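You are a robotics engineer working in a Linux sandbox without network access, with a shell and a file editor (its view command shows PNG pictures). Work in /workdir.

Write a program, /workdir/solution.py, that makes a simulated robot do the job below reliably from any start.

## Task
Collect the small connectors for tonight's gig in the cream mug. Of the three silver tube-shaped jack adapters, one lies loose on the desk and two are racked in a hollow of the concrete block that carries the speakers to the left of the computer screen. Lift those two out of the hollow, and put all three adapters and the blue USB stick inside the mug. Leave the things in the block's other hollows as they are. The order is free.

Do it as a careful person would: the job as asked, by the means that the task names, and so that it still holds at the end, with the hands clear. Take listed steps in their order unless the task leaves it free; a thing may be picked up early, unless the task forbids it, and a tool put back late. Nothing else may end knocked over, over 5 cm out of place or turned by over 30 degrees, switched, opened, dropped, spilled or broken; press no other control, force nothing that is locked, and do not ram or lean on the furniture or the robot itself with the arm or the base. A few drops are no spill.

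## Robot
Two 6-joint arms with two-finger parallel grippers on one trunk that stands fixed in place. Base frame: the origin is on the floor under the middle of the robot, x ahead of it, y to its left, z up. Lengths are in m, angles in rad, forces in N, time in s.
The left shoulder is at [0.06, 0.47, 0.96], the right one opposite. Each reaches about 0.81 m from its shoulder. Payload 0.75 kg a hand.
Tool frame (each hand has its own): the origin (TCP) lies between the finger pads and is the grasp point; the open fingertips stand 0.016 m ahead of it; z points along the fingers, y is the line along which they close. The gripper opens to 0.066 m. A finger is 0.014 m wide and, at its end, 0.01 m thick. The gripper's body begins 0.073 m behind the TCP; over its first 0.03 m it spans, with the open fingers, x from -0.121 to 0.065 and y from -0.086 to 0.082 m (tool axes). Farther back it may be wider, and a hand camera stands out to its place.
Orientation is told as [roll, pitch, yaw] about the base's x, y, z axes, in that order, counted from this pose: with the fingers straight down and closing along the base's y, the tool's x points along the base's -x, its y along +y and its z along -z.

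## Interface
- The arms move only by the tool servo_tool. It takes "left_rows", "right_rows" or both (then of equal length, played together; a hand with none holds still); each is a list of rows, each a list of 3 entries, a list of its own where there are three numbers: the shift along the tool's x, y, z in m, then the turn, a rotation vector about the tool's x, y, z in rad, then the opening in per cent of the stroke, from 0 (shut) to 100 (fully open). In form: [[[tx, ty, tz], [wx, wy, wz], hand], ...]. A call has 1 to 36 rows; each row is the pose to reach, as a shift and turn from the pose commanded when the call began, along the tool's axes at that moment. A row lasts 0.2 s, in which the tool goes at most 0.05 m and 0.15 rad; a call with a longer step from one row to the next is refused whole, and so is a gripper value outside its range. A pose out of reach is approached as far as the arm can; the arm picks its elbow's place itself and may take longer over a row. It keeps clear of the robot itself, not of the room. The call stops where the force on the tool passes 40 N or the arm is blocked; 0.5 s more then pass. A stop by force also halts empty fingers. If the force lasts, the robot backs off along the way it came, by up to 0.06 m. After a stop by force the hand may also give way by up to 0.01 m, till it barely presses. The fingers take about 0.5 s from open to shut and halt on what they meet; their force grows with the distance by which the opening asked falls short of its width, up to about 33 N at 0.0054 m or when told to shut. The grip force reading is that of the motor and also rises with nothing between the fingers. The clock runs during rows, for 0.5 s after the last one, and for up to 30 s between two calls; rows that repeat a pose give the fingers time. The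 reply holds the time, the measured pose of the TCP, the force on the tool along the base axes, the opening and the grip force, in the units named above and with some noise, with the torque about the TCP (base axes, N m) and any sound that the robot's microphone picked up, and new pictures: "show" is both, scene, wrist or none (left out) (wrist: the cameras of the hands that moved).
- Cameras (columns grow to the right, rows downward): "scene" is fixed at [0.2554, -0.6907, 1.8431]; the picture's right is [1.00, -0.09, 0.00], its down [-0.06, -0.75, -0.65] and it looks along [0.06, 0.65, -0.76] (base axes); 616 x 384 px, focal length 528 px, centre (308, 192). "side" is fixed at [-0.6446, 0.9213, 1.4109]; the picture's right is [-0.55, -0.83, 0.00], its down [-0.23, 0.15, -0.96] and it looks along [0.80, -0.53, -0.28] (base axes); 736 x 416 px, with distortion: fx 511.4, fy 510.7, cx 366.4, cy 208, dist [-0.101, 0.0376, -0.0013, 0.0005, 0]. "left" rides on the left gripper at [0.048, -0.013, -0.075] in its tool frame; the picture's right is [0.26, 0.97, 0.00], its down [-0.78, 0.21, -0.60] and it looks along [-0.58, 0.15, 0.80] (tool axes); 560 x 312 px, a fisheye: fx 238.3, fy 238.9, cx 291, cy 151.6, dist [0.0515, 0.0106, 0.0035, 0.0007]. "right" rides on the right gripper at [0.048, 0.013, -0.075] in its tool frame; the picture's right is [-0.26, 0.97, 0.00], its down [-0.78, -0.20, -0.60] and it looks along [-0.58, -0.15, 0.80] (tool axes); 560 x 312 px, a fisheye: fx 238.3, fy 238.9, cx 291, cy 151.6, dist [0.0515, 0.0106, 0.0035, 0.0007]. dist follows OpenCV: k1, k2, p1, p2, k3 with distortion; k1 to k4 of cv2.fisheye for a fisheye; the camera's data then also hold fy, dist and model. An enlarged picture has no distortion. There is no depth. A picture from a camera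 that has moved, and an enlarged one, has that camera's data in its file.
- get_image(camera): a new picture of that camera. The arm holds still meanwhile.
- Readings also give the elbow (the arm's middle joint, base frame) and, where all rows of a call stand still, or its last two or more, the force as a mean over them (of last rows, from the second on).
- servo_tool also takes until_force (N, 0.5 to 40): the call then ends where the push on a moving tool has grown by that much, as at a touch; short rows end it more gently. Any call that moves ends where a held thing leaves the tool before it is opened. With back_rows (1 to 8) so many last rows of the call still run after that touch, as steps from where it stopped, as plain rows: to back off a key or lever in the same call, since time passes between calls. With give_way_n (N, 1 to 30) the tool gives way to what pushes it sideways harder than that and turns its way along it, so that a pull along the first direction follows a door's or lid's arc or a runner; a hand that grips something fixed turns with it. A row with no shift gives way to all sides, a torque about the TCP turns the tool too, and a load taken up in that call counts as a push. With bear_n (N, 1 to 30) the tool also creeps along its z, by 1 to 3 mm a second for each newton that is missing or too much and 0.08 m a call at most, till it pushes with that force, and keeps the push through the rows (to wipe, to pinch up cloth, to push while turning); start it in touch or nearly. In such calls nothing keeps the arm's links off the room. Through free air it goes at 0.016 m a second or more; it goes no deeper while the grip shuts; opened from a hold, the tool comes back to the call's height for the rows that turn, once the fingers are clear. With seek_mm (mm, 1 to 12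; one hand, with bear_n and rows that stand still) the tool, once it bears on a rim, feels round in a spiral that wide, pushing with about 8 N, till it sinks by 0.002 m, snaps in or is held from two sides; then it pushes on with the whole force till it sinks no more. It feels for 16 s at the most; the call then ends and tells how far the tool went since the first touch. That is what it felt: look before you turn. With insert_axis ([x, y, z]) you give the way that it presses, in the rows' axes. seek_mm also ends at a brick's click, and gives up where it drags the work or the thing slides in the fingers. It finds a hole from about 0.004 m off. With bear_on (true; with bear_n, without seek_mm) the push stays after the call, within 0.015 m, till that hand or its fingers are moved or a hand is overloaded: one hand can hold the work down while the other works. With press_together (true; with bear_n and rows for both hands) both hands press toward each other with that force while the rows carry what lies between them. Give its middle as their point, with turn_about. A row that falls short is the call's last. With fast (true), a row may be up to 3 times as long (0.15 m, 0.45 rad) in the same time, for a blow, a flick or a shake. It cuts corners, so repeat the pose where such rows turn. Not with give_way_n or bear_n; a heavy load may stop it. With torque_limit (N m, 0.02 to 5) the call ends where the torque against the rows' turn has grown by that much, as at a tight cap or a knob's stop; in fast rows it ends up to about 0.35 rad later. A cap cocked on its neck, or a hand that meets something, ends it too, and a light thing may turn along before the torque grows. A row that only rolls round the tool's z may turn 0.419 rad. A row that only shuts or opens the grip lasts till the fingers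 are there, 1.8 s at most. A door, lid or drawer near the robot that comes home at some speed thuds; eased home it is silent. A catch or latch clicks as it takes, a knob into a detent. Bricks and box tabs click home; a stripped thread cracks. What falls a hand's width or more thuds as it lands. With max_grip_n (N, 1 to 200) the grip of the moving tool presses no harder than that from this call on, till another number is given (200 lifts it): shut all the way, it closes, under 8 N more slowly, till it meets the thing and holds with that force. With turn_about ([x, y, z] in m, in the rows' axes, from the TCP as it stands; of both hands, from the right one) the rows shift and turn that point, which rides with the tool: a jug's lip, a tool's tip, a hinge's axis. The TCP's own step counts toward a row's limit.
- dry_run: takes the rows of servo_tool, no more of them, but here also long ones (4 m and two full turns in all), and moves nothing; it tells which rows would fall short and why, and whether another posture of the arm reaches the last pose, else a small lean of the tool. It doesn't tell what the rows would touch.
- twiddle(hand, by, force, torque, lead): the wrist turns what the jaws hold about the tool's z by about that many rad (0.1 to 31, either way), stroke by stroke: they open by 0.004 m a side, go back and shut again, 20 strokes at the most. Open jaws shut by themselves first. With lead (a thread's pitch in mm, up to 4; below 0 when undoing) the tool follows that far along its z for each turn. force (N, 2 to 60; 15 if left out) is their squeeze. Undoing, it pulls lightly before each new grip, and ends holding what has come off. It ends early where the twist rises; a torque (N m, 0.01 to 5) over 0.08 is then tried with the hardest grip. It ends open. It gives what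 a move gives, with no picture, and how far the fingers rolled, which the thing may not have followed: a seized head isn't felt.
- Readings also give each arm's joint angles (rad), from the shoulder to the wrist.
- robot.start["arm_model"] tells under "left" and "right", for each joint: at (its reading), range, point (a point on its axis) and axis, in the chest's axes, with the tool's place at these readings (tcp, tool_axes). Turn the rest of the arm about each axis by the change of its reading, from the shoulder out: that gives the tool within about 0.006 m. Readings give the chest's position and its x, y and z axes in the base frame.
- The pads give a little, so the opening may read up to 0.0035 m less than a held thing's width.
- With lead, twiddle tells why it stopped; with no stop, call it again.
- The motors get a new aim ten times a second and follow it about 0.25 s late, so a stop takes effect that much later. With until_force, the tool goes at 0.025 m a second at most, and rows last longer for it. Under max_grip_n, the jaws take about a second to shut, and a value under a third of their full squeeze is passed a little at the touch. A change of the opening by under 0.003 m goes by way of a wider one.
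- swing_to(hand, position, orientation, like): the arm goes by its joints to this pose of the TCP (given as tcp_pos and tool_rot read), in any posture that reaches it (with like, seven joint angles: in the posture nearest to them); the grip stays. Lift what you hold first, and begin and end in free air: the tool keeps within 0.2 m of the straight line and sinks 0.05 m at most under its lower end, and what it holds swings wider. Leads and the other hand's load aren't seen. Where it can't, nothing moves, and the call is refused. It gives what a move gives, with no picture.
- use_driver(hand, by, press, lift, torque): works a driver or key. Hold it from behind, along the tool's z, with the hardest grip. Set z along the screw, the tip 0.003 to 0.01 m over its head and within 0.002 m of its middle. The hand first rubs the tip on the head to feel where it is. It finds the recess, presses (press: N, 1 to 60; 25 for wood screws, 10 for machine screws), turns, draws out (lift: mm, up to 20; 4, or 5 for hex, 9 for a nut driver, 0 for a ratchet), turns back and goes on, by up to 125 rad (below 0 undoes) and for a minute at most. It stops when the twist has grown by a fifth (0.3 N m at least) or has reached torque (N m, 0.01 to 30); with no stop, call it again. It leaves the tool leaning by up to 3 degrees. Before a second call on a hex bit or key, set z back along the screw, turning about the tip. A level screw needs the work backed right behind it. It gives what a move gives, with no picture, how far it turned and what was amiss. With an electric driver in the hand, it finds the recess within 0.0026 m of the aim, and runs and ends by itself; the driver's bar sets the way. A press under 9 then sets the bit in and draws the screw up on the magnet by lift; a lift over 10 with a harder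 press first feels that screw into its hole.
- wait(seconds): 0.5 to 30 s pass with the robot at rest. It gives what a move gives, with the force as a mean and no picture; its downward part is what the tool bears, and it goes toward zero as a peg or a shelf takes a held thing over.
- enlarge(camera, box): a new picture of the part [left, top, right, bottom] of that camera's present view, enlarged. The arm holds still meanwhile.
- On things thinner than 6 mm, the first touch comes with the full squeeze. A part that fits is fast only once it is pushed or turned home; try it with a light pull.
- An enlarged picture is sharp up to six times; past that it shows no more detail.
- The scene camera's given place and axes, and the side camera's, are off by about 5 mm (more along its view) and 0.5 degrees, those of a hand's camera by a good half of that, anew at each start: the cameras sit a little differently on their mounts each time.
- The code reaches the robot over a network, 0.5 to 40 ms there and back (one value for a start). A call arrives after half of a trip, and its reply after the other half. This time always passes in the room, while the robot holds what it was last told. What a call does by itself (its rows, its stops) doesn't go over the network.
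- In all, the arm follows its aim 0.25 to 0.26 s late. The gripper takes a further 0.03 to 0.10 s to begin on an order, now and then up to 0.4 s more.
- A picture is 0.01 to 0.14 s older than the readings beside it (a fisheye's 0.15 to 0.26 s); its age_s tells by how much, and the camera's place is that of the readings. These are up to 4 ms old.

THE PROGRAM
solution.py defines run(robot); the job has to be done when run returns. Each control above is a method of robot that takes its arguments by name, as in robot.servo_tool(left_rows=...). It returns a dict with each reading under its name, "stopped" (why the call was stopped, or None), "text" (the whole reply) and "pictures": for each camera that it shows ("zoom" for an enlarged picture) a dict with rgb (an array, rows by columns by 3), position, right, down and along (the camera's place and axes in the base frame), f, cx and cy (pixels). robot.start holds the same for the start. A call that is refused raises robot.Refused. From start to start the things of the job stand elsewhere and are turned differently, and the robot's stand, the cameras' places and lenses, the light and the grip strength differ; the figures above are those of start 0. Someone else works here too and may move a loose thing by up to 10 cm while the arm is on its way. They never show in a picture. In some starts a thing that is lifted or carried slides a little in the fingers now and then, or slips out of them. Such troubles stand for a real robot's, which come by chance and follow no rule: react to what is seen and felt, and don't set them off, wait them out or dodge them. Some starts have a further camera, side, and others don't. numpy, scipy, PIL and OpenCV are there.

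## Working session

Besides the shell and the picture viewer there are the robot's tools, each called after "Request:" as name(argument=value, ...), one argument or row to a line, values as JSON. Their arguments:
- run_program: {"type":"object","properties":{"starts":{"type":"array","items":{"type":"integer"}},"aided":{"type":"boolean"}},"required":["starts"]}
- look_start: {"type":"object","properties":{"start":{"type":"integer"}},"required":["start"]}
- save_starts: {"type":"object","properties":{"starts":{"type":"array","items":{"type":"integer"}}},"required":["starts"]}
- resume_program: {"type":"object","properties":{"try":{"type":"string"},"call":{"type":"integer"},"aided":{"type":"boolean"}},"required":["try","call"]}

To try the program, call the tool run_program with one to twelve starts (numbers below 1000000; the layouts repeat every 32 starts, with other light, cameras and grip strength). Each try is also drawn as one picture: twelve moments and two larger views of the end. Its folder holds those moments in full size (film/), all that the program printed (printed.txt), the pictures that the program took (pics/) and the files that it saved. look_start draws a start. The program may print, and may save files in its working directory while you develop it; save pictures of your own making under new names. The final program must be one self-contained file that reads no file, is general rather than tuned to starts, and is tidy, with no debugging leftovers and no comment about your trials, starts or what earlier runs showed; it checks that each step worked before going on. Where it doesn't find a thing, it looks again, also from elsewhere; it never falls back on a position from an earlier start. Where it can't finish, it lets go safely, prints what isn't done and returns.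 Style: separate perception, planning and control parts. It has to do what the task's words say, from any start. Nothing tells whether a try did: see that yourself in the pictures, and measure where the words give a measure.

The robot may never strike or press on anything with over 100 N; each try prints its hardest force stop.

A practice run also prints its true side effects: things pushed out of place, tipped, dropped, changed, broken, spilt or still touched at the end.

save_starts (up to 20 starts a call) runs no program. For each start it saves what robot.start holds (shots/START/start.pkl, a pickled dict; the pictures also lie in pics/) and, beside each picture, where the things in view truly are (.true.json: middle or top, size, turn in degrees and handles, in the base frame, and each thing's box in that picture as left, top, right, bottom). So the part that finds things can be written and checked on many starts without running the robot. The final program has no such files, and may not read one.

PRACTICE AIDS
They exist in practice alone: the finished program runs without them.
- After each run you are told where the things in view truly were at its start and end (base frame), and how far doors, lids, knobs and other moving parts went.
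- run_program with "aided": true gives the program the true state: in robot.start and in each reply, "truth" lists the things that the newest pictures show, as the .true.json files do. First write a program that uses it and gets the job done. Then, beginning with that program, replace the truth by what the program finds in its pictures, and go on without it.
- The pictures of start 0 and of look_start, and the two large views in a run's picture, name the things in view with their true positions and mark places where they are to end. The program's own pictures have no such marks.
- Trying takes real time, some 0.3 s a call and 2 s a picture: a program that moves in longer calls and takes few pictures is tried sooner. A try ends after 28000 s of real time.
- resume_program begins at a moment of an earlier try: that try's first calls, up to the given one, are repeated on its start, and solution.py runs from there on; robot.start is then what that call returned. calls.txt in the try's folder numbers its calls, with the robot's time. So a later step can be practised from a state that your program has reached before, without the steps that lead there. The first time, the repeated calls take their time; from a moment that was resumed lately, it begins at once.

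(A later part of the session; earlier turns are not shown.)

Request:
run_program(
  starts=[294,295,296,297,298,299,300,301,302,303],
  aided=true,
)

```text
start 294: the program ran to its end; ended at 432 s after 237 calls; force stops 0; side effects: none; picture: runs/065_start294/film.png
truly, at the start (base frame, m): jack adapter middle [0.692, 0.283, 1.0], turned -58.0 degrees; mug middle [0.488, -0.03, 0.847], turned 132.0 degrees; jack adapter middle [0.714, 0.25, 1.0], turned -60.0 degrees; jack adapter middle [0.524, 0.13, 0.806], turned -90.0 degrees; usb stick middle [0.596, 0.07, 0.804], turned -90.0 degrees; piano f 2 key middle [0.441, -0.119, 0.73], turned to -0.0 degrees (shut 0.0, open 3.0); piano e 2 key middle [0.442, -0.097, 0.73], turned to -0.0 degrees (shut 0.0, open 3.0); piano g 2 key middle [0.442, -0.143, 0.73], turned to -0.0 degrees (shut 0.0, open 3.0); piano d 2 key middle [0.443, -0.072, 0.731], turned to -0.0 degrees (shut 0.0, open 3.0); ctrl key middle [0.49, -0.289, 0.807], slid to -0.0 (shut 0.0, open 0.002); piano a 2 key middle [0.442, -0.167, 0.73], turned to -0.0 degrees (shut 0.0, open 3.0); piano c 2 key middle [0.442, -0.048, 0.73], turned to -0.0 degrees (shut 0.0, open 3.0); piano b 2 key middle [0.441, -0.191, 0.73], turned to -0.0 degrees (shut 0.0, open 3.0); piano c 3 key middle [0.442, -0.213, 0.73], turned to -0.0 degrees (shut 0.0, open 3.0); fn key middle [0.489, -0.313, 0.807], slid to -0.0 (shut 0.0, open 0.002); shift key middle [0.508, -0.299, 0.809], slid to -0.0 (shut 0.0, open 0.002)
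truly, at the end (base frame, m): mug middle [0.488, -0.03, 0.847], turned 132.0 degrees; jack adapter middle [0.508, -0.037, 0.812], turned -111.0 degrees; jack adapter middle [0.498, -0.052, 0.818], turned -170.0 degrees; usb stick middle [0.506, -0.055, 0.824], turned 102.0 degrees; recorder power button middle [0.606, 0.314, 0.875], slid to -0.0 (shut 0.0, open 0.002); recorder new button middle [0.61, 0.296, 0.875], slid to -0.0 (shut 0.0, open 0.002); recorder check button middle [0.614, 0.278, 0.875], slid to -0.0 (shut 0.0, open 0.002); recorder play button middle [0.618, 0.26, 0.875], slid to -0.0 (shut 0.0, open 0.002); recorder record button middle [0.622, 0.242, 0.875], slid to -0.0 (shut 0.0, open 0.002); portable recorder middle [0.638, 0.283, 0.848], turned -78.0 degrees; pocket tuner middle [0.761, 0.176, 1.013], turned -59.0 degrees; left key middle [0.483, -0.561, 0.807], slid to -0.0 (shut 0.0, open 0.002); ctrl key middle [0.483, -0.529, 0.807], slid to -0.0 (shut 0.0, open 0.002)
truly, parts that move: piano f 2 key turns from 0 (shut) to 3 (open) degrees: -0 at the start, -0 to -0 on the way, -0 at the end; piano e 2 key turns from 0 (shut) to 3 (open) degrees: -0 at the start, -0 to -0 on the way, -0 at the end; piano g 2 key turns from 0 (shut) to 3 (open) degrees: -0 at the start, -0 to -0 on the way, -0 at the end; piano d 2 key turns from 0 (shut) to 3 (open) degrees: -0 at the start, -0 to -0 on the way, -0 at the end; ctrl key slides from 0 (shut) to 2 (open) mm: -0 at the start, -0 to -0 on the way, -0 at the end; piano a 2 key turns from 0 (shut) to 3 (open) degrees: -0 at the start, -0 to -0 on the way, -0 at the end; piano c 2 key turns from 0 (shut) to 3 (open) degrees: -0 at the start, -0 to -0 on the way, -0 at the end; piano b 2 key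 turns from 0 (shut) to 3 (open) degrees: -0 at the start, -0 to -0 on the way, -0 at the end
A jack adapter is in the mug.
A jack adapter is in the mug.
A jack adapter is in the mug.
A USB stick is in the mug.
All four connectors are in the mug.
calls 237 pics 60 cpu 66

start 295: the program ran to its end; ended at 409 s after 213 calls; force stops 0; side effects: none; picture: runs/065_start295/film.png
truly, at the start (base frame, m): jack adapter middle [0.642, 0.283, 1.0], turned -58.0 degrees; mug middle [0.4, -0.062, 0.847], turned 56.0 degrees; jack adapter middle [0.664, 0.25, 1.0], turned -60.0 degrees; jack adapter middle [0.474, 0.13, 0.806], turned -90.0 degrees; usb stick middle [0.546, 0.07, 0.804], turned -90.0 degrees; ctrl key middle [0.44, -0.289, 0.807], slid to -0.0 (shut 0.0, open 0.002); fn key middle [0.439, -0.313, 0.807], slid to -0.0 (shut 0.0, open 0.002); shift key middle [0.458, -0.299, 0.809], slid to -0.0 (shut 0.0, open 0.002); alt key middle [0.439, -0.336, 0.807], slid to -0.0 (shut 0.0, open 0.002); piano c 2 key middle [0.392, -0.048, 0.73], turned to -0.0 degrees (shut 0.0, open 3.0); caps key middle [0.476, -0.295, 0.81], slid to -0.0 (shut 0.0, open 0.002); z key middle [0.457, -0.329, 0.809], slid to -0.0 (shut 0.0, open 0.002); piano d 2 key middle [0.393, -0.072, 0.731], turned to -0.0 degrees (shut 0.0, open 3.0); a key middle [0.475, -0.321, 0.81], slid to -0.0 (shut 0.0, open 0.002); tab key middle [0.494, -0.293, 0.812], slid to -0.0 (shut 0.0, open 0.002); x key middle [0.456, -0.348, 0.809], slid to -0.0 (shut 0.0, open 0.002)
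truly, at the end (base frame, m): jack adapter middle [0.402, -0.068, 0.813], turned -150.0 degrees; mug middle [0.4, -0.062, 0.847], turned 56.0 degrees; jack adapter middle [0.386, -0.096, 0.831], turned -35.0 degrees; usb stick middle [0.39, -0.056, 0.833], turned 130.0 degrees; recorder new button middle [0.56, 0.296, 0.875], slid to -0.0 (shut 0.0, open 0.002); recorder check button middle [0.564, 0.278, 0.875], slid to -0.0 (shut 0.0, open 0.002); recorder power button middle [0.556, 0.314, 0.875], slid to -0.0 (shut 0.0, open 0.002); recorder play button middle [0.568, 0.26, 0.875], slid to -0.0 (shut 0.0, open 0.002); recorder record button middle [0.572, 0.242, 0.875], slid to -0.0 (shut 0.0, open 0.002); portable recorder middle [0.588, 0.283, 0.848], turned -78.0 degrees; pocket tuner middle [0.711, 0.176, 1.013], turned -59.0 degrees; left key middle [0.433, -0.561, 0.807], slid to -0.0 (shut 0.0, open 0.002); down key middle [0.432, -0.58, 0.807], slid to -0.0 (shut 0.0, open 0.002); ctrl key middle [0.434, -0.529, 0.807], slid to -0.0 (shut 0.0, open 0.002); right key middle [0.432, -0.599, 0.807], slid to -0.0 (shut 0.0, open 0.002); menu key middle [0.434, -0.499, 0.807], slid to -0.0 (shut 0.0, open 0.002)
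truly, parts that move: ctrl key slides from 0 (shut) to 2 (open) mm: -0 at the start, -0 to -0 on the way, -0 at the end; fn key slides from 0 (shut) to 2 (open) mm: -0 at the start, -0 to -0 on the way, -0 at the end; shift key slides from 0 (shut) to 2 (open) mm: -0 at the start, -0 to -0 on the way, -0 at the end; alt key slides from 0 (shut) to 2 (open) mm: -0 at the start, -0 to -0 on the way, -0 at the end; piano c 2 key turns from 0 (shut) to 3 (open) degrees: -0 at the start, -0 to -0 on the way, -0 at the end; caps key slides from 0 (shut) to 2 (open) mm: -0 at the start, -0 to -0 on the way, -0 at the end; z key slides from 0 (shut) to 2 (open) mm: -0 at the start, -0 to -0 on the way, -0 at the end; piano d 2 key turns from 0 (shut) to 3 (open) degrees: -0 at the start, -0 to -0 on the way, -0 at the end
A jack adapter is in the mug.
A jack adapter is in the mug.
A jack adapter is in the mug.
A USB stick is in the mug.
All four connectors are in the mug.
calls 213 pics 60 cpu 66

start 296: the program ran to its end; ended at 359 s after 193 calls; force stops 0; side effects: none; picture: runs/065_start296/film.png
truly, at the start (base frame, m): jack adapter middle [0.592, 0.233, 1.0], turned -58.0 degrees; mug middle [0.343, 0.056, 0.847], turned 88.0 degrees; jack adapter middle [0.614, 0.2, 1.0], turned -60.0 degrees; jack adapter middle [0.424, 0.08, 0.806], turned -90.0 degrees; usb stick middle [0.496, 0.02, 0.804], turned -90.0 degrees; recorder power button middle [0.506, 0.264, 0.875], slid to -0.0 (shut 0.0, open 0.002); recorder new button middle [0.51, 0.246, 0.875], slid to -0.0 (shut 0.0, open 0.002); space bar middle [0.387, -0.456, 0.807], slid to -0.0 (shut 0.0, open 0.002); recorder check button middle [0.514, 0.228, 0.875], slid to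 -0.0 (shut 0.0, open 0.002); n key middle [0.404, -0.472, 0.809], slid to -0.0 (shut 0.0, open 0.002); recorder play button middle [0.518, 0.21, 0.875], slid to -0.0 (shut 0.0, open 0.002); b key middle [0.405, -0.454, 0.809], slid to -0.0 (shut 0.0, open 0.002); m key middle [0.404, -0.491, 0.809], slid to -0.0 (shut 0.0, open 0.002); alt key middle [0.385, -0.525, 0.807], slid to -0.0 (shut 0.0, open 0.002); v key middle [0.405, -0.435, 0.809], slid to -0.0 (shut 0.0, open 0.002); comma key middle [0.404, -0.51, 0.809], slid to -0.0 (shut 0.0, open 0.002)
truly, at the end (base frame, m): jack adapter middle [0.329, 0.029, 0.821], turned 176.0 degrees; mug middle [0.343, 0.056, 0.847], turned 88.0 degrees; jack adapter middle [0.349, 0.034, 0.813], turned -93.0 degrees; jack adapter middle [0.359, 0.034, 0.819], turned 147.0 degrees; usb stick middle [0.344, 0.032, 0.823], turned -16.0 degrees; recorder new button middle [0.51, 0.246, 0.875], slid to -0.0 (shut 0.0, open 0.002); recorder check button middle [0.514, 0.228, 0.875], slid to -0.0 (shut 0.0, open 0.002); recorder play button middle [0.518, 0.21, 0.875], slid to -0.0 (shut 0.0, open 0.002); recorder record button middle [0.522, 0.192, 0.875], slid to -0.0 (shut 0.0, open 0.002); portable recorder middle [0.538, 0.233, 0.848], turned -78.0 degrees; pocket tuner middle [0.661, 0.126, 1.013], turned -59.0 degrees; menu key middle [0.384, -0.549, 0.807], slid to -0.0 (shut 0.0, open 0.002); ctrl key middle [0.384, -0.579, 0.807], slid to -0.0 (shut 0.0, open 0.002); alt key middle [0.385, -0.525, 0.807], slid to -0.0 (shut 0.0, open 0.002); left key middle [0.383, -0.611, 0.807], slid to -0.0 (shut 0.0, open 0.002); down key middle [0.382, -0.63, 0.807], slid to -0.0 (shut 0.0, open 0.002)
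truly, parts that move: recorder power button slides from 0 (shut) to 2 (open) mm: -0 at the start, -0 to -0 on the way, -0 at the end; recorder new button slides from 0 (shut) to 2 (open) mm: -0 at the start, -0 to -0 on the way, -0 at the end; space bar slides from 0 (shut) to 2 (open) mm: -0 at the start, -0 to -0 on the way, -0 at the end; recorder check button slides from 0 (shut) to 2 (open) mm: -0 at the start, -0 to -0 on the way, -0 at the end; n key slides from 0 (shut) to 2 (open) mm: -0 at the start, -0 to -0 on the way, -0 at the end; recorder play button slides from 0 (shut) to 2 (open) mm: -0 at the start, -0 to -0 on the way, -0 at the end; b key slides from 0 (shut) to 2 (open) mm: -0 at the start, -0 to -0 on the way, -0 at the end; m key slides from 0 (shut) to 2 (open) mm: -0 at the start, -0 to -0 on the way, -0 at the end
A jack adapter is in the mug.
A jack adapter is in the mug.
A jack adapter is in the mug.
A USB stick is in the mug.
All four connectors are in the mug.
calls 193 pics 55 cpu 68

start 297: the program ran to its end; ended at 369 s after 150 calls; force stops 0; side effects: mug was pushed out of place; picture: runs/065_start297/film.png
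truly, at the start (base frame, m): jack adapter middle [0.692, 0.333, 1.0], turned -58.0 degrees; mug middle [0.485, 0.039, 0.847], turned -140.0 degrees; jack adapter middle [0.714, 0.3, 1.0], turned -60.0 degrees; jack adapter middle [0.524, 0.18, 0.806], turned -90.0 degrees; usb stick middle [0.596, 0.12, 0.804], turned -90.0 degrees; ctrl key middle [0.49, -0.239, 0.807], slid to -0.0 (shut 0.0, open 0.002); piano f 2 key middle [0.441, -0.069, 0.73], turned to -0.0 degrees (shut 0.0, open 3.0); piano g 2 key middle [0.442, -0.092, 0.73], turned to -0.0 degrees (shut 0.0, open 3.0); piano e 2 key middle [0.442, -0.046, 0.73], turned to -0.0 degrees (shut 0.0, open 3.0); piano a 2 key middle [0.442, -0.117, 0.73], turned to -0.0 degrees (shut 0.0, open 3.0); piano d 2 key middle [0.443, -0.022, 0.731], turned to -0.0 degrees (shut 0.0, open 3.0); piano b 2 key middle [0.441, -0.14, 0.73], turned to -0.0 degrees (shut 0.0, open 3.0); piano c 2 key middle [0.442, 0.002, 0.73], turned to -0.0 degrees (shut 0.0, open 3.0); fn key middle [0.489, -0.263, 0.807], slid to -0.0 (shut 0.0, open 0.002); shift key middle [0.508, -0.249, 0.809], slid to -0.0 (shut 0.0, open 0.002); piano c 3 key middle [0.442, -0.163, 0.73], turned to -0.0 degrees (shut 0.0, open 3.0)
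truly, at the end (base frame, m): jack adapter middle [0.692, 0.333, 1.0], turned -58.0 degrees; mug middle [0.621, -0.021, 0.847], turned -166.0 degrees; jack adapter middle [0.714, 0.3, 1.0], turned -60.0 degrees; jack adapter middle [0.524, 0.18, 0.806], turned -90.0 degrees; usb stick middle [0.596, 0.12, 0.804], turned -90.0 degrees; recorder play button middle [0.618, 0.31, 0.875], slid to -0.0 (shut 0.0, open 0.002); recorder check button middle [0.614, 0.328, 0.875], slid to -0.0 (shut 0.0, open 0.002); recorder record button middle [0.622, 0.292, 0.875], slid to -0.0 (shut 0.0, open 0.002); recorder new button middle [0.61, 0.346, 0.875], slid to -0.0 (shut 0.0, open 0.002); recorder power button middle [0.606, 0.364, 0.875], slid to -0.0 (shut 0.0, open 0.002); portable recorder middle [0.638, 0.333, 0.848], turned -78.0 degrees; pocket tuner middle [0.761, 0.226, 1.013], turned -59.0 degrees; piano c 2 key middle [0.442, 0.002, 0.73], turned to -0.0 degrees (shut 0.0, open 3.0); right key middle [0.482, -0.549, 0.807], slid to -0.0 (shut 0.0, open 0.002); down key middle [0.482, -0.53, 0.807], slid to -0.0 (shut 0.0, open 0.002); pad 0 key middle [0.481, -0.581, 0.807], slid to -0.0 (shut 0.0, open 0.002)
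truly, parts that move: ctrl key slides from 0 (shut) to 2 (open) mm: -0 at the start, -0 to -0 on the way, -0 at the end; piano f 2 key turns from 0 (shut) to 3 (open) degrees: -0 at the start, -0 to -0 on the way, -0 at the end; piano g 2 key turns from 0 (shut) to 3 (open) degrees: -0 at the start, -0 to -0 on the way, -0 at the end; piano e 2 key turns from 0 (shut) to 3 (open) degrees: -0 at the start, -0 to -0 on the way, -0 at the end; piano a 2 key turns from 0 (shut) to 3 (open) degrees: -0 at the start, -0 to -0 on the way, -0 at the end; piano d 2 key turns from 0 (shut) to 3 (open) degrees: -0 at the start, -0 to -0 on the way, -0 at the end; piano b 2 key turns from 0 (shut) to 3 (open) degrees: -0 at the start, -0 to -0 on the way, -0 at the end; piano c 2 key turns from 0 (shut) to 3 (open) degrees: -0 at the start, -0 to -0 on the way, -0 at the end
Setback: the mug was not found
Setback: the mug was not found
Setback: the mug was not found
Setback: the mug was not found
Setback: the mug was not found
Not seen to go into the mug: 3 x jack adapter, 1 x USB stick.
calls 150 pics 49 cpu 109

start 298: the program ran to its end; ended at 408 s after 234 calls; force stops 0; side effects: none; picture: runs/065_start298/film.png
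truly, at the start (base frame, m): jack adapter middle [0.642, 0.283, 1.0], turned -58.0 degrees; mug middle [0.428, 0.01, 0.847], turned -62.0 degrees; jack adapter middle [0.664, 0.25, 1.0], turned -60.0 degrees; jack adapter middle [0.474, 0.13, 0.806], turned -90.0 degrees; usb stick middle [0.546, 0.07, 0.804], turned -90.0 degrees; floor lamp switch middle [0.585, 0.93, 0.991], turned to 24.0 degrees (shut 0.0, open 24.0); ctrl key middle [0.44, -0.289, 0.807], slid to -0.0 (shut 0.0, open 0.002); piano f 2 key middle [0.391, -0.119, 0.73], turned to -0.0 degrees (shut 0.0, open 3.0); piano g 2 key middle [0.392, -0.143, 0.73], turned to -0.0 degrees (shut 0.0, open 3.0); piano e 2 key middle [0.392, -0.097, 0.73], turned to -0.0 degrees (shut 0.0, open 3.0); piano a 2 key middle [0.392, -0.167, 0.73], turned to -0.0 degrees (shut 0.0, open 3.0); piano d 2 key middle [0.393, -0.072, 0.731], turned to -0.0 degrees (shut 0.0, open 3.0); piano b 2 key middle [0.391, -0.191, 0.73], turned to -0.0 degrees (shut 0.0, open 3.0); piano c 2 key middle [0.392, -0.048, 0.73], turned to -0.0 degrees (shut 0.0, open 3.0); shift key middle [0.458, -0.299, 0.809], slid to -0.0 (shut 0.0, open 0.002); piano c 3 key middle [0.392, -0.213, 0.73], turned to -0.0 degrees (shut 0.0, open 3.0)
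truly, at the end (base frame, m): jack adapter middle [0.419, 0.007, 0.813], turned -96.0 degrees; mug middle [0.428, 0.01, 0.847], turned -62.0 degrees; jack adapter middle [0.42, 0.035, 0.813], turned -101.0 degrees; usb stick middle [0.423, 0.025, 0.823], turned 88.0 degrees; recorder new button middle [0.56, 0.296, 0.875], slid to -0.0 (shut 0.0, open 0.002); recorder power button middle [0.556, 0.314, 0.875], slid to -0.0 (shut 0.0, open 0.002); recorder check button middle [0.564, 0.278, 0.875], slid to -0.0 (shut 0.0, open 0.002); recorder play button middle [0.568, 0.26, 0.875], slid to -0.0 (shut 0.0, open 0.002); recorder record button middle [0.572, 0.242, 0.875], slid to -0.0 (shut 0.0, open 0.002); portable recorder middle [0.588, 0.283, 0.848], turned -78.0 degrees; pocket tuner middle [0.711, 0.176, 1.013], turned -59.0 degrees; left key middle [0.433, -0.561, 0.807], slid to -0.0 (shut 0.0, open 0.002); down key middle [0.432, -0.58, 0.807], slid to -0.0 (shut 0.0, open 0.002); ctrl key middle [0.433, -0.529, 0.807], slid to -0.0 (shut 0.0, open 0.002); right key middle [0.432, -0.599, 0.807], slid to -0.0 (shut 0.0, open 0.002); menu key middle [0.434, -0.499, 0.807], slid to -0.0 (shut 0.0, open 0.002)
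truly, parts that move: floor lamp switch turns from 0 (shut) to 24 (open) degrees: 24 at the start, 24 to 24 on the way, 24 at the end; ctrl key slides from 0 (shut) to 2 (open) mm: -0 at the start, -0 to -0 on the way, -0 at the end; piano f 2 key turns from 0 (shut) to 3 (open) degrees: -0 at the start, -0 to -0 on the way, -0 at the end; piano g 2 key turns from 0 (shut) to 3 (open) degrees: -0 at the start, -0 to -0 on the way, -0 at the end; piano e 2 key turns from 0 (shut) to 3 (open) degrees: -0 at the start, -0 to -0 on the way, -0 at the end; piano a 2 key turns from 0 (shut) to 3 (open) degrees: -0 at the start, -0 to -0 on the way, -0 at the end; piano d 2 key turns from 0 (shut) to 3 (open) degrees: -0 at the start, -0 to -0 on the way, -0 at the end; piano b 2 key turns from 0 (shut) to 3 (open) degrees: -0 at the start, -0 to -0 on the way, -0 at the end
A jack adapter is in the mug.
A jack adapter is in the mug.
A jack adapter is in the mug.
A USB stick is in the mug.
All four connectors are in the mug.
calls 234 pics 59 cpu 62

start 299: the program ran to its end; ended at 363 s after 194 calls; force stops 0; side effects: none; picture: runs/065_start299/film.png
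truly, at the start (base frame, m): jack adapter middle [0.592, 0.283, 1.0], turned -58.0 degrees; mug middle [0.386, -0.008, 0.847], turned 15.0 degrees; jack adapter middle [0.614, 0.25, 1.0], turned -60.0 degrees; jack adapter middle [0.424, 0.13, 0.806], turned -90.0 degrees; usb stick middle [0.496, 0.07, 0.804], turned -90.0 degrees; ctrl key middle [0.39, -0.289, 0.807], slid to -0.0 (shut 0.0, open 0.002); shift key middle [0.408, -0.299, 0.809], slid to -0.0 (shut 0.0, open 0.002); fn key middle [0.389, -0.313, 0.807], slid to -0.0 (shut 0.0, open 0.002); caps key middle [0.426, -0.295, 0.81], slid to -0.0 (shut 0.0, open 0.002); tab key middle [0.444, -0.293, 0.812], slid to -0.0 (shut 0.0, open 0.002); interface mute button middle [0.525, -0.164, 0.836], slid to -0.0 (shut 0.0, open 0.002); alt key middle [0.389, -0.336, 0.807], slid to -0.0 (shut 0.0, open 0.002); z key middle [0.407, -0.329, 0.809], slid to -0.0 (shut 0.0, open 0.002); tick key middle [0.462, -0.289, 0.814], slid to -0.0 (shut 0.0, open 0.002); a key middle [0.425, -0.321, 0.81], slid to -0.0 (shut 0.0, open 0.002); interface link button middle [0.525, -0.129, 0.836], slid to -0.0 (shut 0.0, open 0.002)
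truly, at the end (base frame, m): jack adapter middle [0.374, 0.005, 0.813], turned 77.0 degrees; mug middle [0.386, -0.008, 0.847], turned 15.0 degrees; jack adapter middle [0.362, -0.012, 0.812], turned -103.0 degrees; jack adapter middle [0.371, -0.032, 0.831], turned -79.0 degrees; usb stick middle [0.377, -0.009, 0.819], turned -126.0 degrees; recorder check button middle [0.514, 0.278, 0.875], slid to -0.0 (shut 0.0, open 0.002); recorder new button middle [0.51, 0.296, 0.875], slid to -0.0 (shut 0.0, open 0.002); recorder play button middle [0.518, 0.26, 0.875], slid to -0.0 (shut 0.0, open 0.002); recorder power button middle [0.506, 0.314, 0.875], slid to -0.0 (shut 0.0, open 0.002); recorder record button middle [0.522, 0.242, 0.875], slid to -0.0 (shut 0.0, open 0.002); portable recorder middle [0.538, 0.283, 0.848], turned -78.0 degrees; pocket tuner middle [0.661, 0.176, 1.013], turned -59.0 degrees; left key middle [0.383, -0.561, 0.807], slid to -0.0 (shut 0.0, open 0.002); ctrl key middle [0.384, -0.529, 0.807], slid to -0.0 (shut 0.0, open 0.002); down key middle [0.382, -0.58, 0.807], slid to -0.0 (shut 0.0, open 0.002); right key middle [0.382, -0.599, 0.807], slid to -0.0 (shut 0.0, open 0.002)
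truly, parts that move: ctrl key slides from 0 (shut) to 2 (open) mm: -0 at the start, -0 to -0 on the way, -0 at the end; shift key slides from 0 (shut) to 2 (open) mm: -0 at the start, -0 to -0 on the way, -0 at the end; fn key slides from 0 (shut) to 2 (open) mm: -0 at the start, -0 to -0 on the way, -0 at the end; caps key slides from 0 (shut) to 2 (open) mm: -0 at the start, -0 to -0 on the way, -0 at the end; tab key slides from 0 (shut) to 2 (open) mm: -0 at the start, -0 to -0 on the way, -0 at the end; interface mute button slides from 0 (shut) to 2 (open) mm: -0 at the start, -0 to -0 on the way, -0 at the end; alt key slides from 0 (shut) to 2 (open) mm: -0 at the start, -0 to -0 on the way, -0 at the end; z key slides from 0 (shut) to 2 (open) mm: -0 at the start, -0 to -0 on the way, -0 at the end
A jack adapter is in the mug.
A jack adapter is in the mug.
A jack adapter is in the mug.
A USB stick is in the mug.
All four connectors are in the mug.
calls 194 pics 53 cpu 60

start 300: the program ran to its end; ended at 882 s after 491 calls; force stops 0; side effects: none; picture: runs/065_start300/film.png
truly, at the start (base frame, m): jack adapter middle [0.692, 0.283, 1.0], turned -58.0 degrees; mug middle [0.456, -0.052, 0.847], turned -32.0 degrees; jack adapter middle [0.714, 0.25, 1.0], turned -60.0 degrees; jack adapter middle [0.524, 0.13, 0.806], turned -90.0 degrees; usb stick middle [0.596, 0.07, 0.804], turned -90.0 degrees; ctrl key middle [0.49, -0.289, 0.807], slid to -0.0 (shut 0.0, open 0.002); fn key middle [0.489, -0.313, 0.807], slid to -0.0 (shut 0.0, open 0.002); shift key middle [0.508, -0.299, 0.809], slid to -0.0 (shut 0.0, open 0.002); alt key middle [0.489, -0.336, 0.807], slid to -0.0 (shut 0.0, open 0.002); caps key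 middle [0.526, -0.295, 0.81], slid to -0.0 (shut 0.0, open 0.002); z key middle [0.507, -0.329, 0.809], slid to -0.0 (shut 0.0, open 0.002); a key middle [0.525, -0.321, 0.81], slid to -0.0 (shut 0.0, open 0.002); piano a 2 key middle [0.442, -0.167, 0.73], turned to -0.0 degrees (shut 0.0, open 3.0); tab key middle [0.544, -0.293, 0.812], slid to -0.0 (shut 0.0, open 0.002); piano b 2 key middle [0.441, -0.19, 0.73], turned to -0.0 degrees (shut 0.0, open 3.0); piano g 2 key middle [0.442, -0.142, 0.73], turned to -0.0 degrees (shut 0.0, open 3.0)
truly, at the end (base frame, m): jack adapter middle [0.435, -0.056, 0.813], turned -103.0 degrees; mug middle [0.456, -0.052, 0.847], turned -32.0 degrees; jack adapter middle [0.451, -0.029, 0.813], turned 59.0 degrees; jack adapter middle [0.444, -0.043, 0.813], turned -118.0 degrees; usb stick middle [0.439, -0.049, 0.822], turned 28.0 degrees; recorder new button middle [0.61, 0.296, 0.875], slid to -0.0 (shut 0.0, open 0.002); recorder power button middle [0.606, 0.314, 0.875], slid to -0.0 (shut 0.0, open 0.002); recorder check button middle [0.614, 0.278, 0.875], slid to -0.0 (shut 0.0, open 0.002); recorder play button middle [0.618, 0.26, 0.875], slid to -0.0 (shut 0.0, open 0.002); recorder record button middle [0.622, 0.242, 0.875], slid to -0.0 (shut 0.0, open 0.002); portable recorder middle [0.638, 0.283, 0.848], turned -78.0 degrees; pocket tuner middle [0.761, 0.176, 1.013], turned -59.0 degrees; left key middle [0.483, -0.561, 0.807], slid to -0.0 (shut 0.0, open 0.002); ctrl key middle [0.484, -0.529, 0.807], slid to -0.0 (shut 0.0, open 0.002); down key middle [0.482, -0.58, 0.807], slid to -0.0 (shut 0.0, open 0.002); right key middle [0.482, -0.599, 0.807], slid to -0.0 (shut 0.0, open 0.002)
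truly, parts that move: ctrl key slides from 0 (shut) to 2 (open) mm: -0 at the start, -0 to -0 on the way, -0 at the end; fn key slides from 0 (shut) to 2 (open) mm: -0 at the start, -0 to -0 on the way, -0 at the end; shift key slides from 0 (shut) to 2 (open) mm: -0 at the start, -0 to -0 on the way, -0 at the end; alt key slides from 0 (shut) to 2 (open) mm: -0 at the start, -0 to -0 on the way, -0 at the end; caps key slides from 0 (shut) to 2 (open) mm: -0 at the start, -0 to -0 on the way, -0 at the end; z key slides from 0 (shut) to 2 (open) mm: -0 at the start, -0 to -0 on the way, -0 at the end; a key slides from 0 (shut) to 2 (open) mm: -0 at the start, -0 to -0 on the way, -0 at the end; piano a 2 key turns from 0 (shut) to 3 (open) degrees: -0 at the start, -0 to -0 on the way, -0 at the end
Setback: the fingers did not get the jack adapter
A jack adapter is in the mug.
A jack adapter is in the mug.
A jack adapter is in the mug.
A USB stick is in the mug.
All four connectors are in the mug.
calls 491 pics 132 cpu 111

start 301: the program ran to its end; ended at 412 s after 224 calls; force stops 0; side effects: none; picture: runs/065_start301/film.png
truly, at the start (base frame, m): jack adapter middle [0.642, 0.283, 1.0], turned -58.0 degrees; mug middle [0.456, -0.02, 0.847], turned 177.0 degrees; jack adapter middle [0.664, 0.25, 1.0], turned -60.0 degrees; jack adapter middle [0.474, 0.13, 0.806], turned -90.0 degrees; usb stick middle [0.546, 0.07, 0.804], turned -90.0 degrees; ctrl key middle [0.44, -0.289, 0.807], slid to -0.0 (shut 0.0, open 0.002); piano f 2 key middle [0.391, -0.119, 0.73], turned to -0.0 degrees (shut 0.0, open 3.0); piano e 2 key middle [0.392, -0.097, 0.73], turned to -0.0 degrees (shut 0.0, open 3.0); piano g 2 key middle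 [0.392, -0.143, 0.73], turned to -0.0 degrees (shut 0.0, open 3.0); piano d 2 key middle [0.393, -0.072, 0.731], turned to -0.0 degrees (shut 0.0, open 3.0); piano c 2 key middle [0.392, -0.048, 0.73], turned to -0.0 degrees (shut 0.0, open 3.0); piano a 2 key middle [0.392, -0.167, 0.73], turned to -0.0 degrees (shut 0.0, open 3.0); shift key middle [0.458, -0.299, 0.809], slid to -0.0 (shut 0.0, open 0.002); piano b 2 key middle [0.391, -0.191, 0.73], turned to -0.0 degrees (shut 0.0, open 3.0); caps key middle [0.476, -0.295, 0.81], slid to -0.0 (shut 0.0, open 0.002); piano c 3 key middle [0.392, -0.213, 0.73], turned to -0.0 degrees (shut 0.0, open 3.0)
truly, at the end (base frame, m): jack adapter middle [0.476, -0.01, 0.813], turned -122.0 degrees; mug middle [0.456, -0.02, 0.847], turned 177.0 degrees; jack adapter middle [0.467, -0.029, 0.813], turned -134.0 degrees; jack adapter middle [0.469, -0.019, 0.815], turned -130.0 degrees; usb stick middle [0.477, -0.017, 0.824], turned -153.0 degrees; recorder new button middle [0.56, 0.296, 0.875], slid to -0.0 (shut 0.0, open 0.002); recorder power button middle [0.556, 0.314, 0.875], slid to -0.0 (shut 0.0, open 0.002); recorder check button middle [0.564, 0.278, 0.875], slid to -0.0 (shut 0.0, open 0.002); recorder play button middle [0.568, 0.26, 0.875], slid to -0.0 (shut 0.0, open 0.002); recorder record button middle [0.572, 0.242, 0.875], slid to -0.0 (shut 0.0, open 0.002); portable recorder middle [0.588, 0.283, 0.848], turned -78.0 degrees; pocket tuner middle [0.711, 0.176, 1.013], turned -59.0 degrees; left key middle [0.433, -0.561, 0.807], slid to -0.0 (shut 0.0, open 0.002); down key middle [0.432, -0.58, 0.807], slid to -0.0 (shut 0.0, open 0.002); ctrl key middle [0.433, -0.529, 0.807], slid to -0.0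 (shut 0.0, open 0.002); right key middle [0.432, -0.599, 0.807], slid to -0.0 (shut 0.0, open 0.002)
truly, parts that move: ctrl key slides from 0 (shut) to 2 (open) mm: -0 at the start, -0 to -0 on the way, -0 at the end; piano f 2 key turns from 0 (shut) to 3 (open) degrees: -0 at the start, -0 to -0 on the way, -0 at the end; piano e 2 key turns from 0 (shut) to 3 (open) degrees: -0 at the start, -0 to -0 on the way, -0 at the end; piano g 2 key turns from 0 (shut) to 3 (open) degrees: -0 at the start, -0 to -0 on the way, -0 at the end; piano d 2 key turns from 0 (shut) to 3 (open) degrees: -0 at the start, -0 to -0 on the way, -0 at the end; piano c 2 key turns from 0 (shut) to 3 (open) degrees: -0 at the start, -0 to -0 on the way, -0 at the end; piano a 2 key turns from 0 (shut) to 3 (open) degrees: -0 at the start, -0 to -0 on the way, -0 at the end; shift key slides from 0 (shut) to 2 (open) mm: -0 at the start, -0 to -0 on the way, -0 at the end
A jack adapter is in the mug.
A jack adapter is in the mug.
A jack adapter is in the mug.
A USB stick is in the mug.
All four connectors are in the mug.
calls 224 pics 58 cpu 65

start 302: the program ran to its end; ended at 433 s after 226 calls; force stops 0; side effects: none; picture: runs/065_start302/film.png
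truly, at the start (base frame, m): jack adapter middle [0.642, 0.283, 1.0], turned -58.0 degrees; mug middle [0.409, -0.044, 0.847], turned -131.0 degrees; jack adapter middle [0.664, 0.25, 1.0], turned -60.0 degrees; jack adapter middle [0.474, 0.13, 0.806], turned -90.0 degrees; usb stick middle [0.546, 0.07, 0.804], turned -90.0 degrees; ctrl key middle [0.44, -0.289, 0.807], slid to -0.0 (shut 0.0, open 0.002); fn key middle [0.439, -0.313, 0.807], slid to -0.0 (shut 0.0, open 0.002); shift key middle [0.458, -0.299, 0.809], slid to -0.0 (shut 0.0, open 0.002); caps key middle [0.476, -0.295, 0.81], slid to -0.0 (shut 0.0, open 0.002); alt key middle [0.439, -0.336, 0.807], slid to -0.0 (shut 0.0, open 0.002); tab key middle [0.494, -0.293, 0.812], slid to -0.0 (shut 0.0, open 0.002); z key middle [0.457, -0.329, 0.809], slid to -0.0 (shut 0.0, open 0.002); a key middle [0.475, -0.321, 0.81], slid to -0.0 (shut 0.0, open 0.002); piano a 2 key middle [0.392, -0.167, 0.73], turned to -0.0 degrees (shut 0.0, open 3.0); tick key middle [0.512, -0.289, 0.814], slid to -0.0 (shut 0.0, open 0.002); piano g 2 key middle [0.392, -0.142, 0.73], turned to -0.0 degrees (shut 0.0, open 3.0)
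truly, at the end (base frame, m): jack adapter middle [0.414, -0.043, 0.812], turned -144.0 degrees; mug middle [0.409, -0.044, 0.847], turned -131.0 degrees; jack adapter middle [0.423, -0.024, 0.812], turned -117.0 degrees; jack adapter middle [0.435, -0.023, 0.816], turned 26.0 degrees; usb stick middle [0.425, -0.035, 0.821], turned 15.0 degrees; recorder new button middle [0.56, 0.296, 0.875], slid to -0.0 (shut 0.0, open 0.002); recorder check button middle [0.564, 0.278, 0.875], slid to -0.0 (shut 0.0, open 0.002); recorder power button middle [0.556, 0.314, 0.875], slid to -0.0 (shut 0.0, open 0.002); recorder play button middle [0.568, 0.26, 0.875], slid to -0.0 (shut 0.0, open 0.002); recorder record button middle [0.572, 0.242, 0.875], slid to -0.0 (shut 0.0, open 0.002); portable recorder middle [0.588, 0.283, 0.848], turned -78.0 degrees; pocket tuner middle [0.711, 0.176, 1.013], turned -59.0 degrees; left key middle [0.433, -0.561, 0.807], slid to -0.0 (shut 0.0, open 0.002); down key middle [0.432, -0.58, 0.807], slid to -0.0 (shut 0.0, open 0.002); ctrl key middle [0.434, -0.529, 0.807], slid to -0.0 (shut 0.0, open 0.002); right key middle [0.432, -0.599, 0.807], slid to -0.0 (shut 0.0, open 0.002)
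truly, parts that move: ctrl key slides from 0 (shut) to 2 (open) mm: -0 at the start, -0 to -0 on the way, -0 at the end; fn key slides from 0 (shut) to 2 (open) mm: -0 at the start, -0 to -0 on the way, -0 at the end; shift key slides from 0 (shut) to 2 (open) mm: -0 at the start, -0 to -0 on the way, -0 at the end; caps key slides from 0 (shut) to 2 (open) mm: -0 at the start, -0 to -0 on the way, -0 at the end; alt key slides from 0 (shut) to 2 (open) mm: -0 at the start, -0 to -0 on the way, -0 at the end; tab key slides from 0 (shut) to 2 (open) mm: -0 at the start, -0 to -0 on the way, -0 at the end; z key slides from 0 (shut) to 2 (open) mm: -0 at the start, -0 to -0 on the way, -0 at the end; a key slides from 0 (shut) to 2 (open) mm: -0 at the start, -0 to -0 on the way, -0 at the end
A jack adapter is in the mug.
A jack adapter is in the mug.
A jack adapter is in the mug.
A USB stick is in the mug.
All four connectors are in the mug.
calls 226 pics 65 cpu 84

start 303: the program ran to its end; ended at 377 s after 201 calls; force stops 0; side effects: none; picture: runs/065_start303/film.png
truly, at the start (base frame, m): jack adapter middle [0.642, 0.283, 1.0], turned -58.0 degrees; mug middle [0.393, 0.007, 0.847], turned -74.0 degrees; jack adapter middle [0.664, 0.25, 1.0], turned -60.0 degrees; jack adapter middle [0.474, 0.13, 0.806], turned -90.0 degrees; usb stick middle [0.546, 0.07, 0.804], turned -90.0 degrees; piano e 2 key middle [0.392, -0.096, 0.73], turned to -0.0 degrees (shut 0.0, open 3.0); piano d 2 key middle [0.393, -0.072, 0.731], turned to -0.0 degrees (shut 0.0, open 3.0); piano f 2 key middle [0.391, -0.119, 0.73], turned to -0.0 degrees (shut 0.0, open 3.0); piano c 2 key middle [0.392, -0.048, 0.73], turned to -0.0 degrees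 (shut 0.0, open 3.0); piano g 2 key middle [0.392, -0.142, 0.73], turned to -0.0 degrees (shut 0.0, open 3.0); piano a 2 key middle [0.392, -0.167, 0.73], turned to -0.0 degrees (shut 0.0, open 3.0); ctrl key middle [0.44, -0.289, 0.807], slid to -0.0 (shut 0.0, open 0.002); piano b 2 key middle [0.391, -0.19, 0.73], turned to -0.0 degrees (shut 0.0, open 3.0); piano c 3 key middle [0.392, -0.213, 0.73], turned to -0.0 degrees (shut 0.0, open 3.0); shift key middle [0.458, -0.299, 0.809], slid to -0.0 (shut 0.0, open 0.002); fn key middle [0.439, -0.313, 0.807], slid to -0.0 (shut 0.0, open 0.002)
truly, at the end (base frame, m): jack adapter middle [0.38, 0.029, 0.817], turned 89.0 degrees; mug middle [0.393, 0.007, 0.847], turned -74.0 degrees; jack adapter middle [0.387, 0.029, 0.812], turned -148.0 degrees; jack adapter middle [0.385, 0.022, 0.823], turned -4.0 degrees; usb stick middle [0.392, 0.041, 0.82], turned 36.0 degrees; recorder new button middle [0.56, 0.296, 0.875], slid to -0.0 (shut 0.0, open 0.002); recorder power button middle [0.556, 0.314, 0.875], slid to -0.0 (shut 0.0, open 0.002); recorder check button middle [0.564, 0.278, 0.875], slid to -0.0 (shut 0.0, open 0.002); recorder play button middle [0.568, 0.26, 0.875], slid to -0.0 (shut 0.0, open 0.002); recorder record button middle [0.572, 0.242, 0.875], slid to -0.0 (shut 0.0, open 0.002); portable recorder middle [0.588, 0.283, 0.848], turned -78.0 degrees; pocket tuner middle [0.711, 0.176, 1.013], turned -59.0 degrees; left key middle [0.433, -0.561, 0.807], slid to -0.0 (shut 0.0, open 0.002); down key middle [0.432, -0.58, 0.807], slid to -0.0 (shut 0.0, open 0.002); ctrl key middle [0.434, -0.529, 0.807], slid to -0.0 (shut 0.0, open 0.002); right key middle [0.432, -0.599, 0.807], slid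 to -0.0 (shut 0.0, open 0.002)
truly, parts that move: piano e 2 key turns from 0 (shut) to 3 (open) degrees: -0 at the start, -0 to -0 on the way, -0 at the end; piano d 2 key turns from 0 (shut) to 3 (open) degrees: -0 at the start, -0 to -0 on the way, -0 at the end; piano f 2 key turns from 0 (shut) to 3 (open) degrees: -0 at the start, -0 to -0 on the way, -0 at the end; piano c 2 key turns from 0 (shut) to 3 (open) degrees: -0 at the start, -0 to -0 on the way, -0 at the end; piano g 2 key turns from 0 (shut) to 3 (open) degrees: -0 at the start, -0 to -0 on the way, -0 at the end; piano a 2 key turns from 0 (shut) to 3 (open) degrees: -0 at the start, -0 to -0 on the way, -0 at the end; ctrl key slides from 0 (shut) to 2 (open) mm: -0 at the start, -0 to -0 on the way, -0 at the end; piano b 2 key turns from 0 (shut) to 3 (open) degrees: -0 at the start, -0 to -0 on the way, -0 at the end
A jack adapter is in the mug.
A jack adapter is in the mug.
A jack adapter is in the mug.
A USB stick is in the mug.
All four connectors are in the mug.
calls 201 pics 53 cpu 61
```

```bash
cd /workdir; python3 dev/events.py 065 | cut -c1-330
```

```text
065_start294 in: jjju moves: |
065_start295 in: jjju moves: |
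065_start296 in: jjju moves: |
065_start297 in: !!!! moves: 15:m[485  39]>[ 56 -30] 21:m[541   9]>[ 19 -62] 22:m[560 -53]>[ 1 -7] 27:m[560 -55]>[  0 -22] 30:m[560 -77]>[-14 -15] 33:m[546 -92]>[ 18 -15] 136:m[ 559 -109]>[61 87] |
065_start298 in: jjju moves: |
065_start299 in: jjju moves: 135:j[424 130]>[ 1 -6] | 145 SOUND ['heard: thud']
065_start300 in: jjju moves: 44:j[714 250]>[66 57] 253:j[780 307]>[15  7] 298:j[798 316]>[-82 -44] | 61 fingers did not get the jack adapter') 109 SOUND ['heard: thud']
065_start301 in: jjju moves: | 64 SOUND ['heard: thud']
065_start302 in: jjju moves: 33:j[642 283]>[31  2] 49:j[665 249]>[-6 -3] 50:j[659 246]>[-7 -4] | 62 SOUND ['heard: thud']
065_start303 in: jjju moves: 144:j[474 130]>[ 1 -7] |
```

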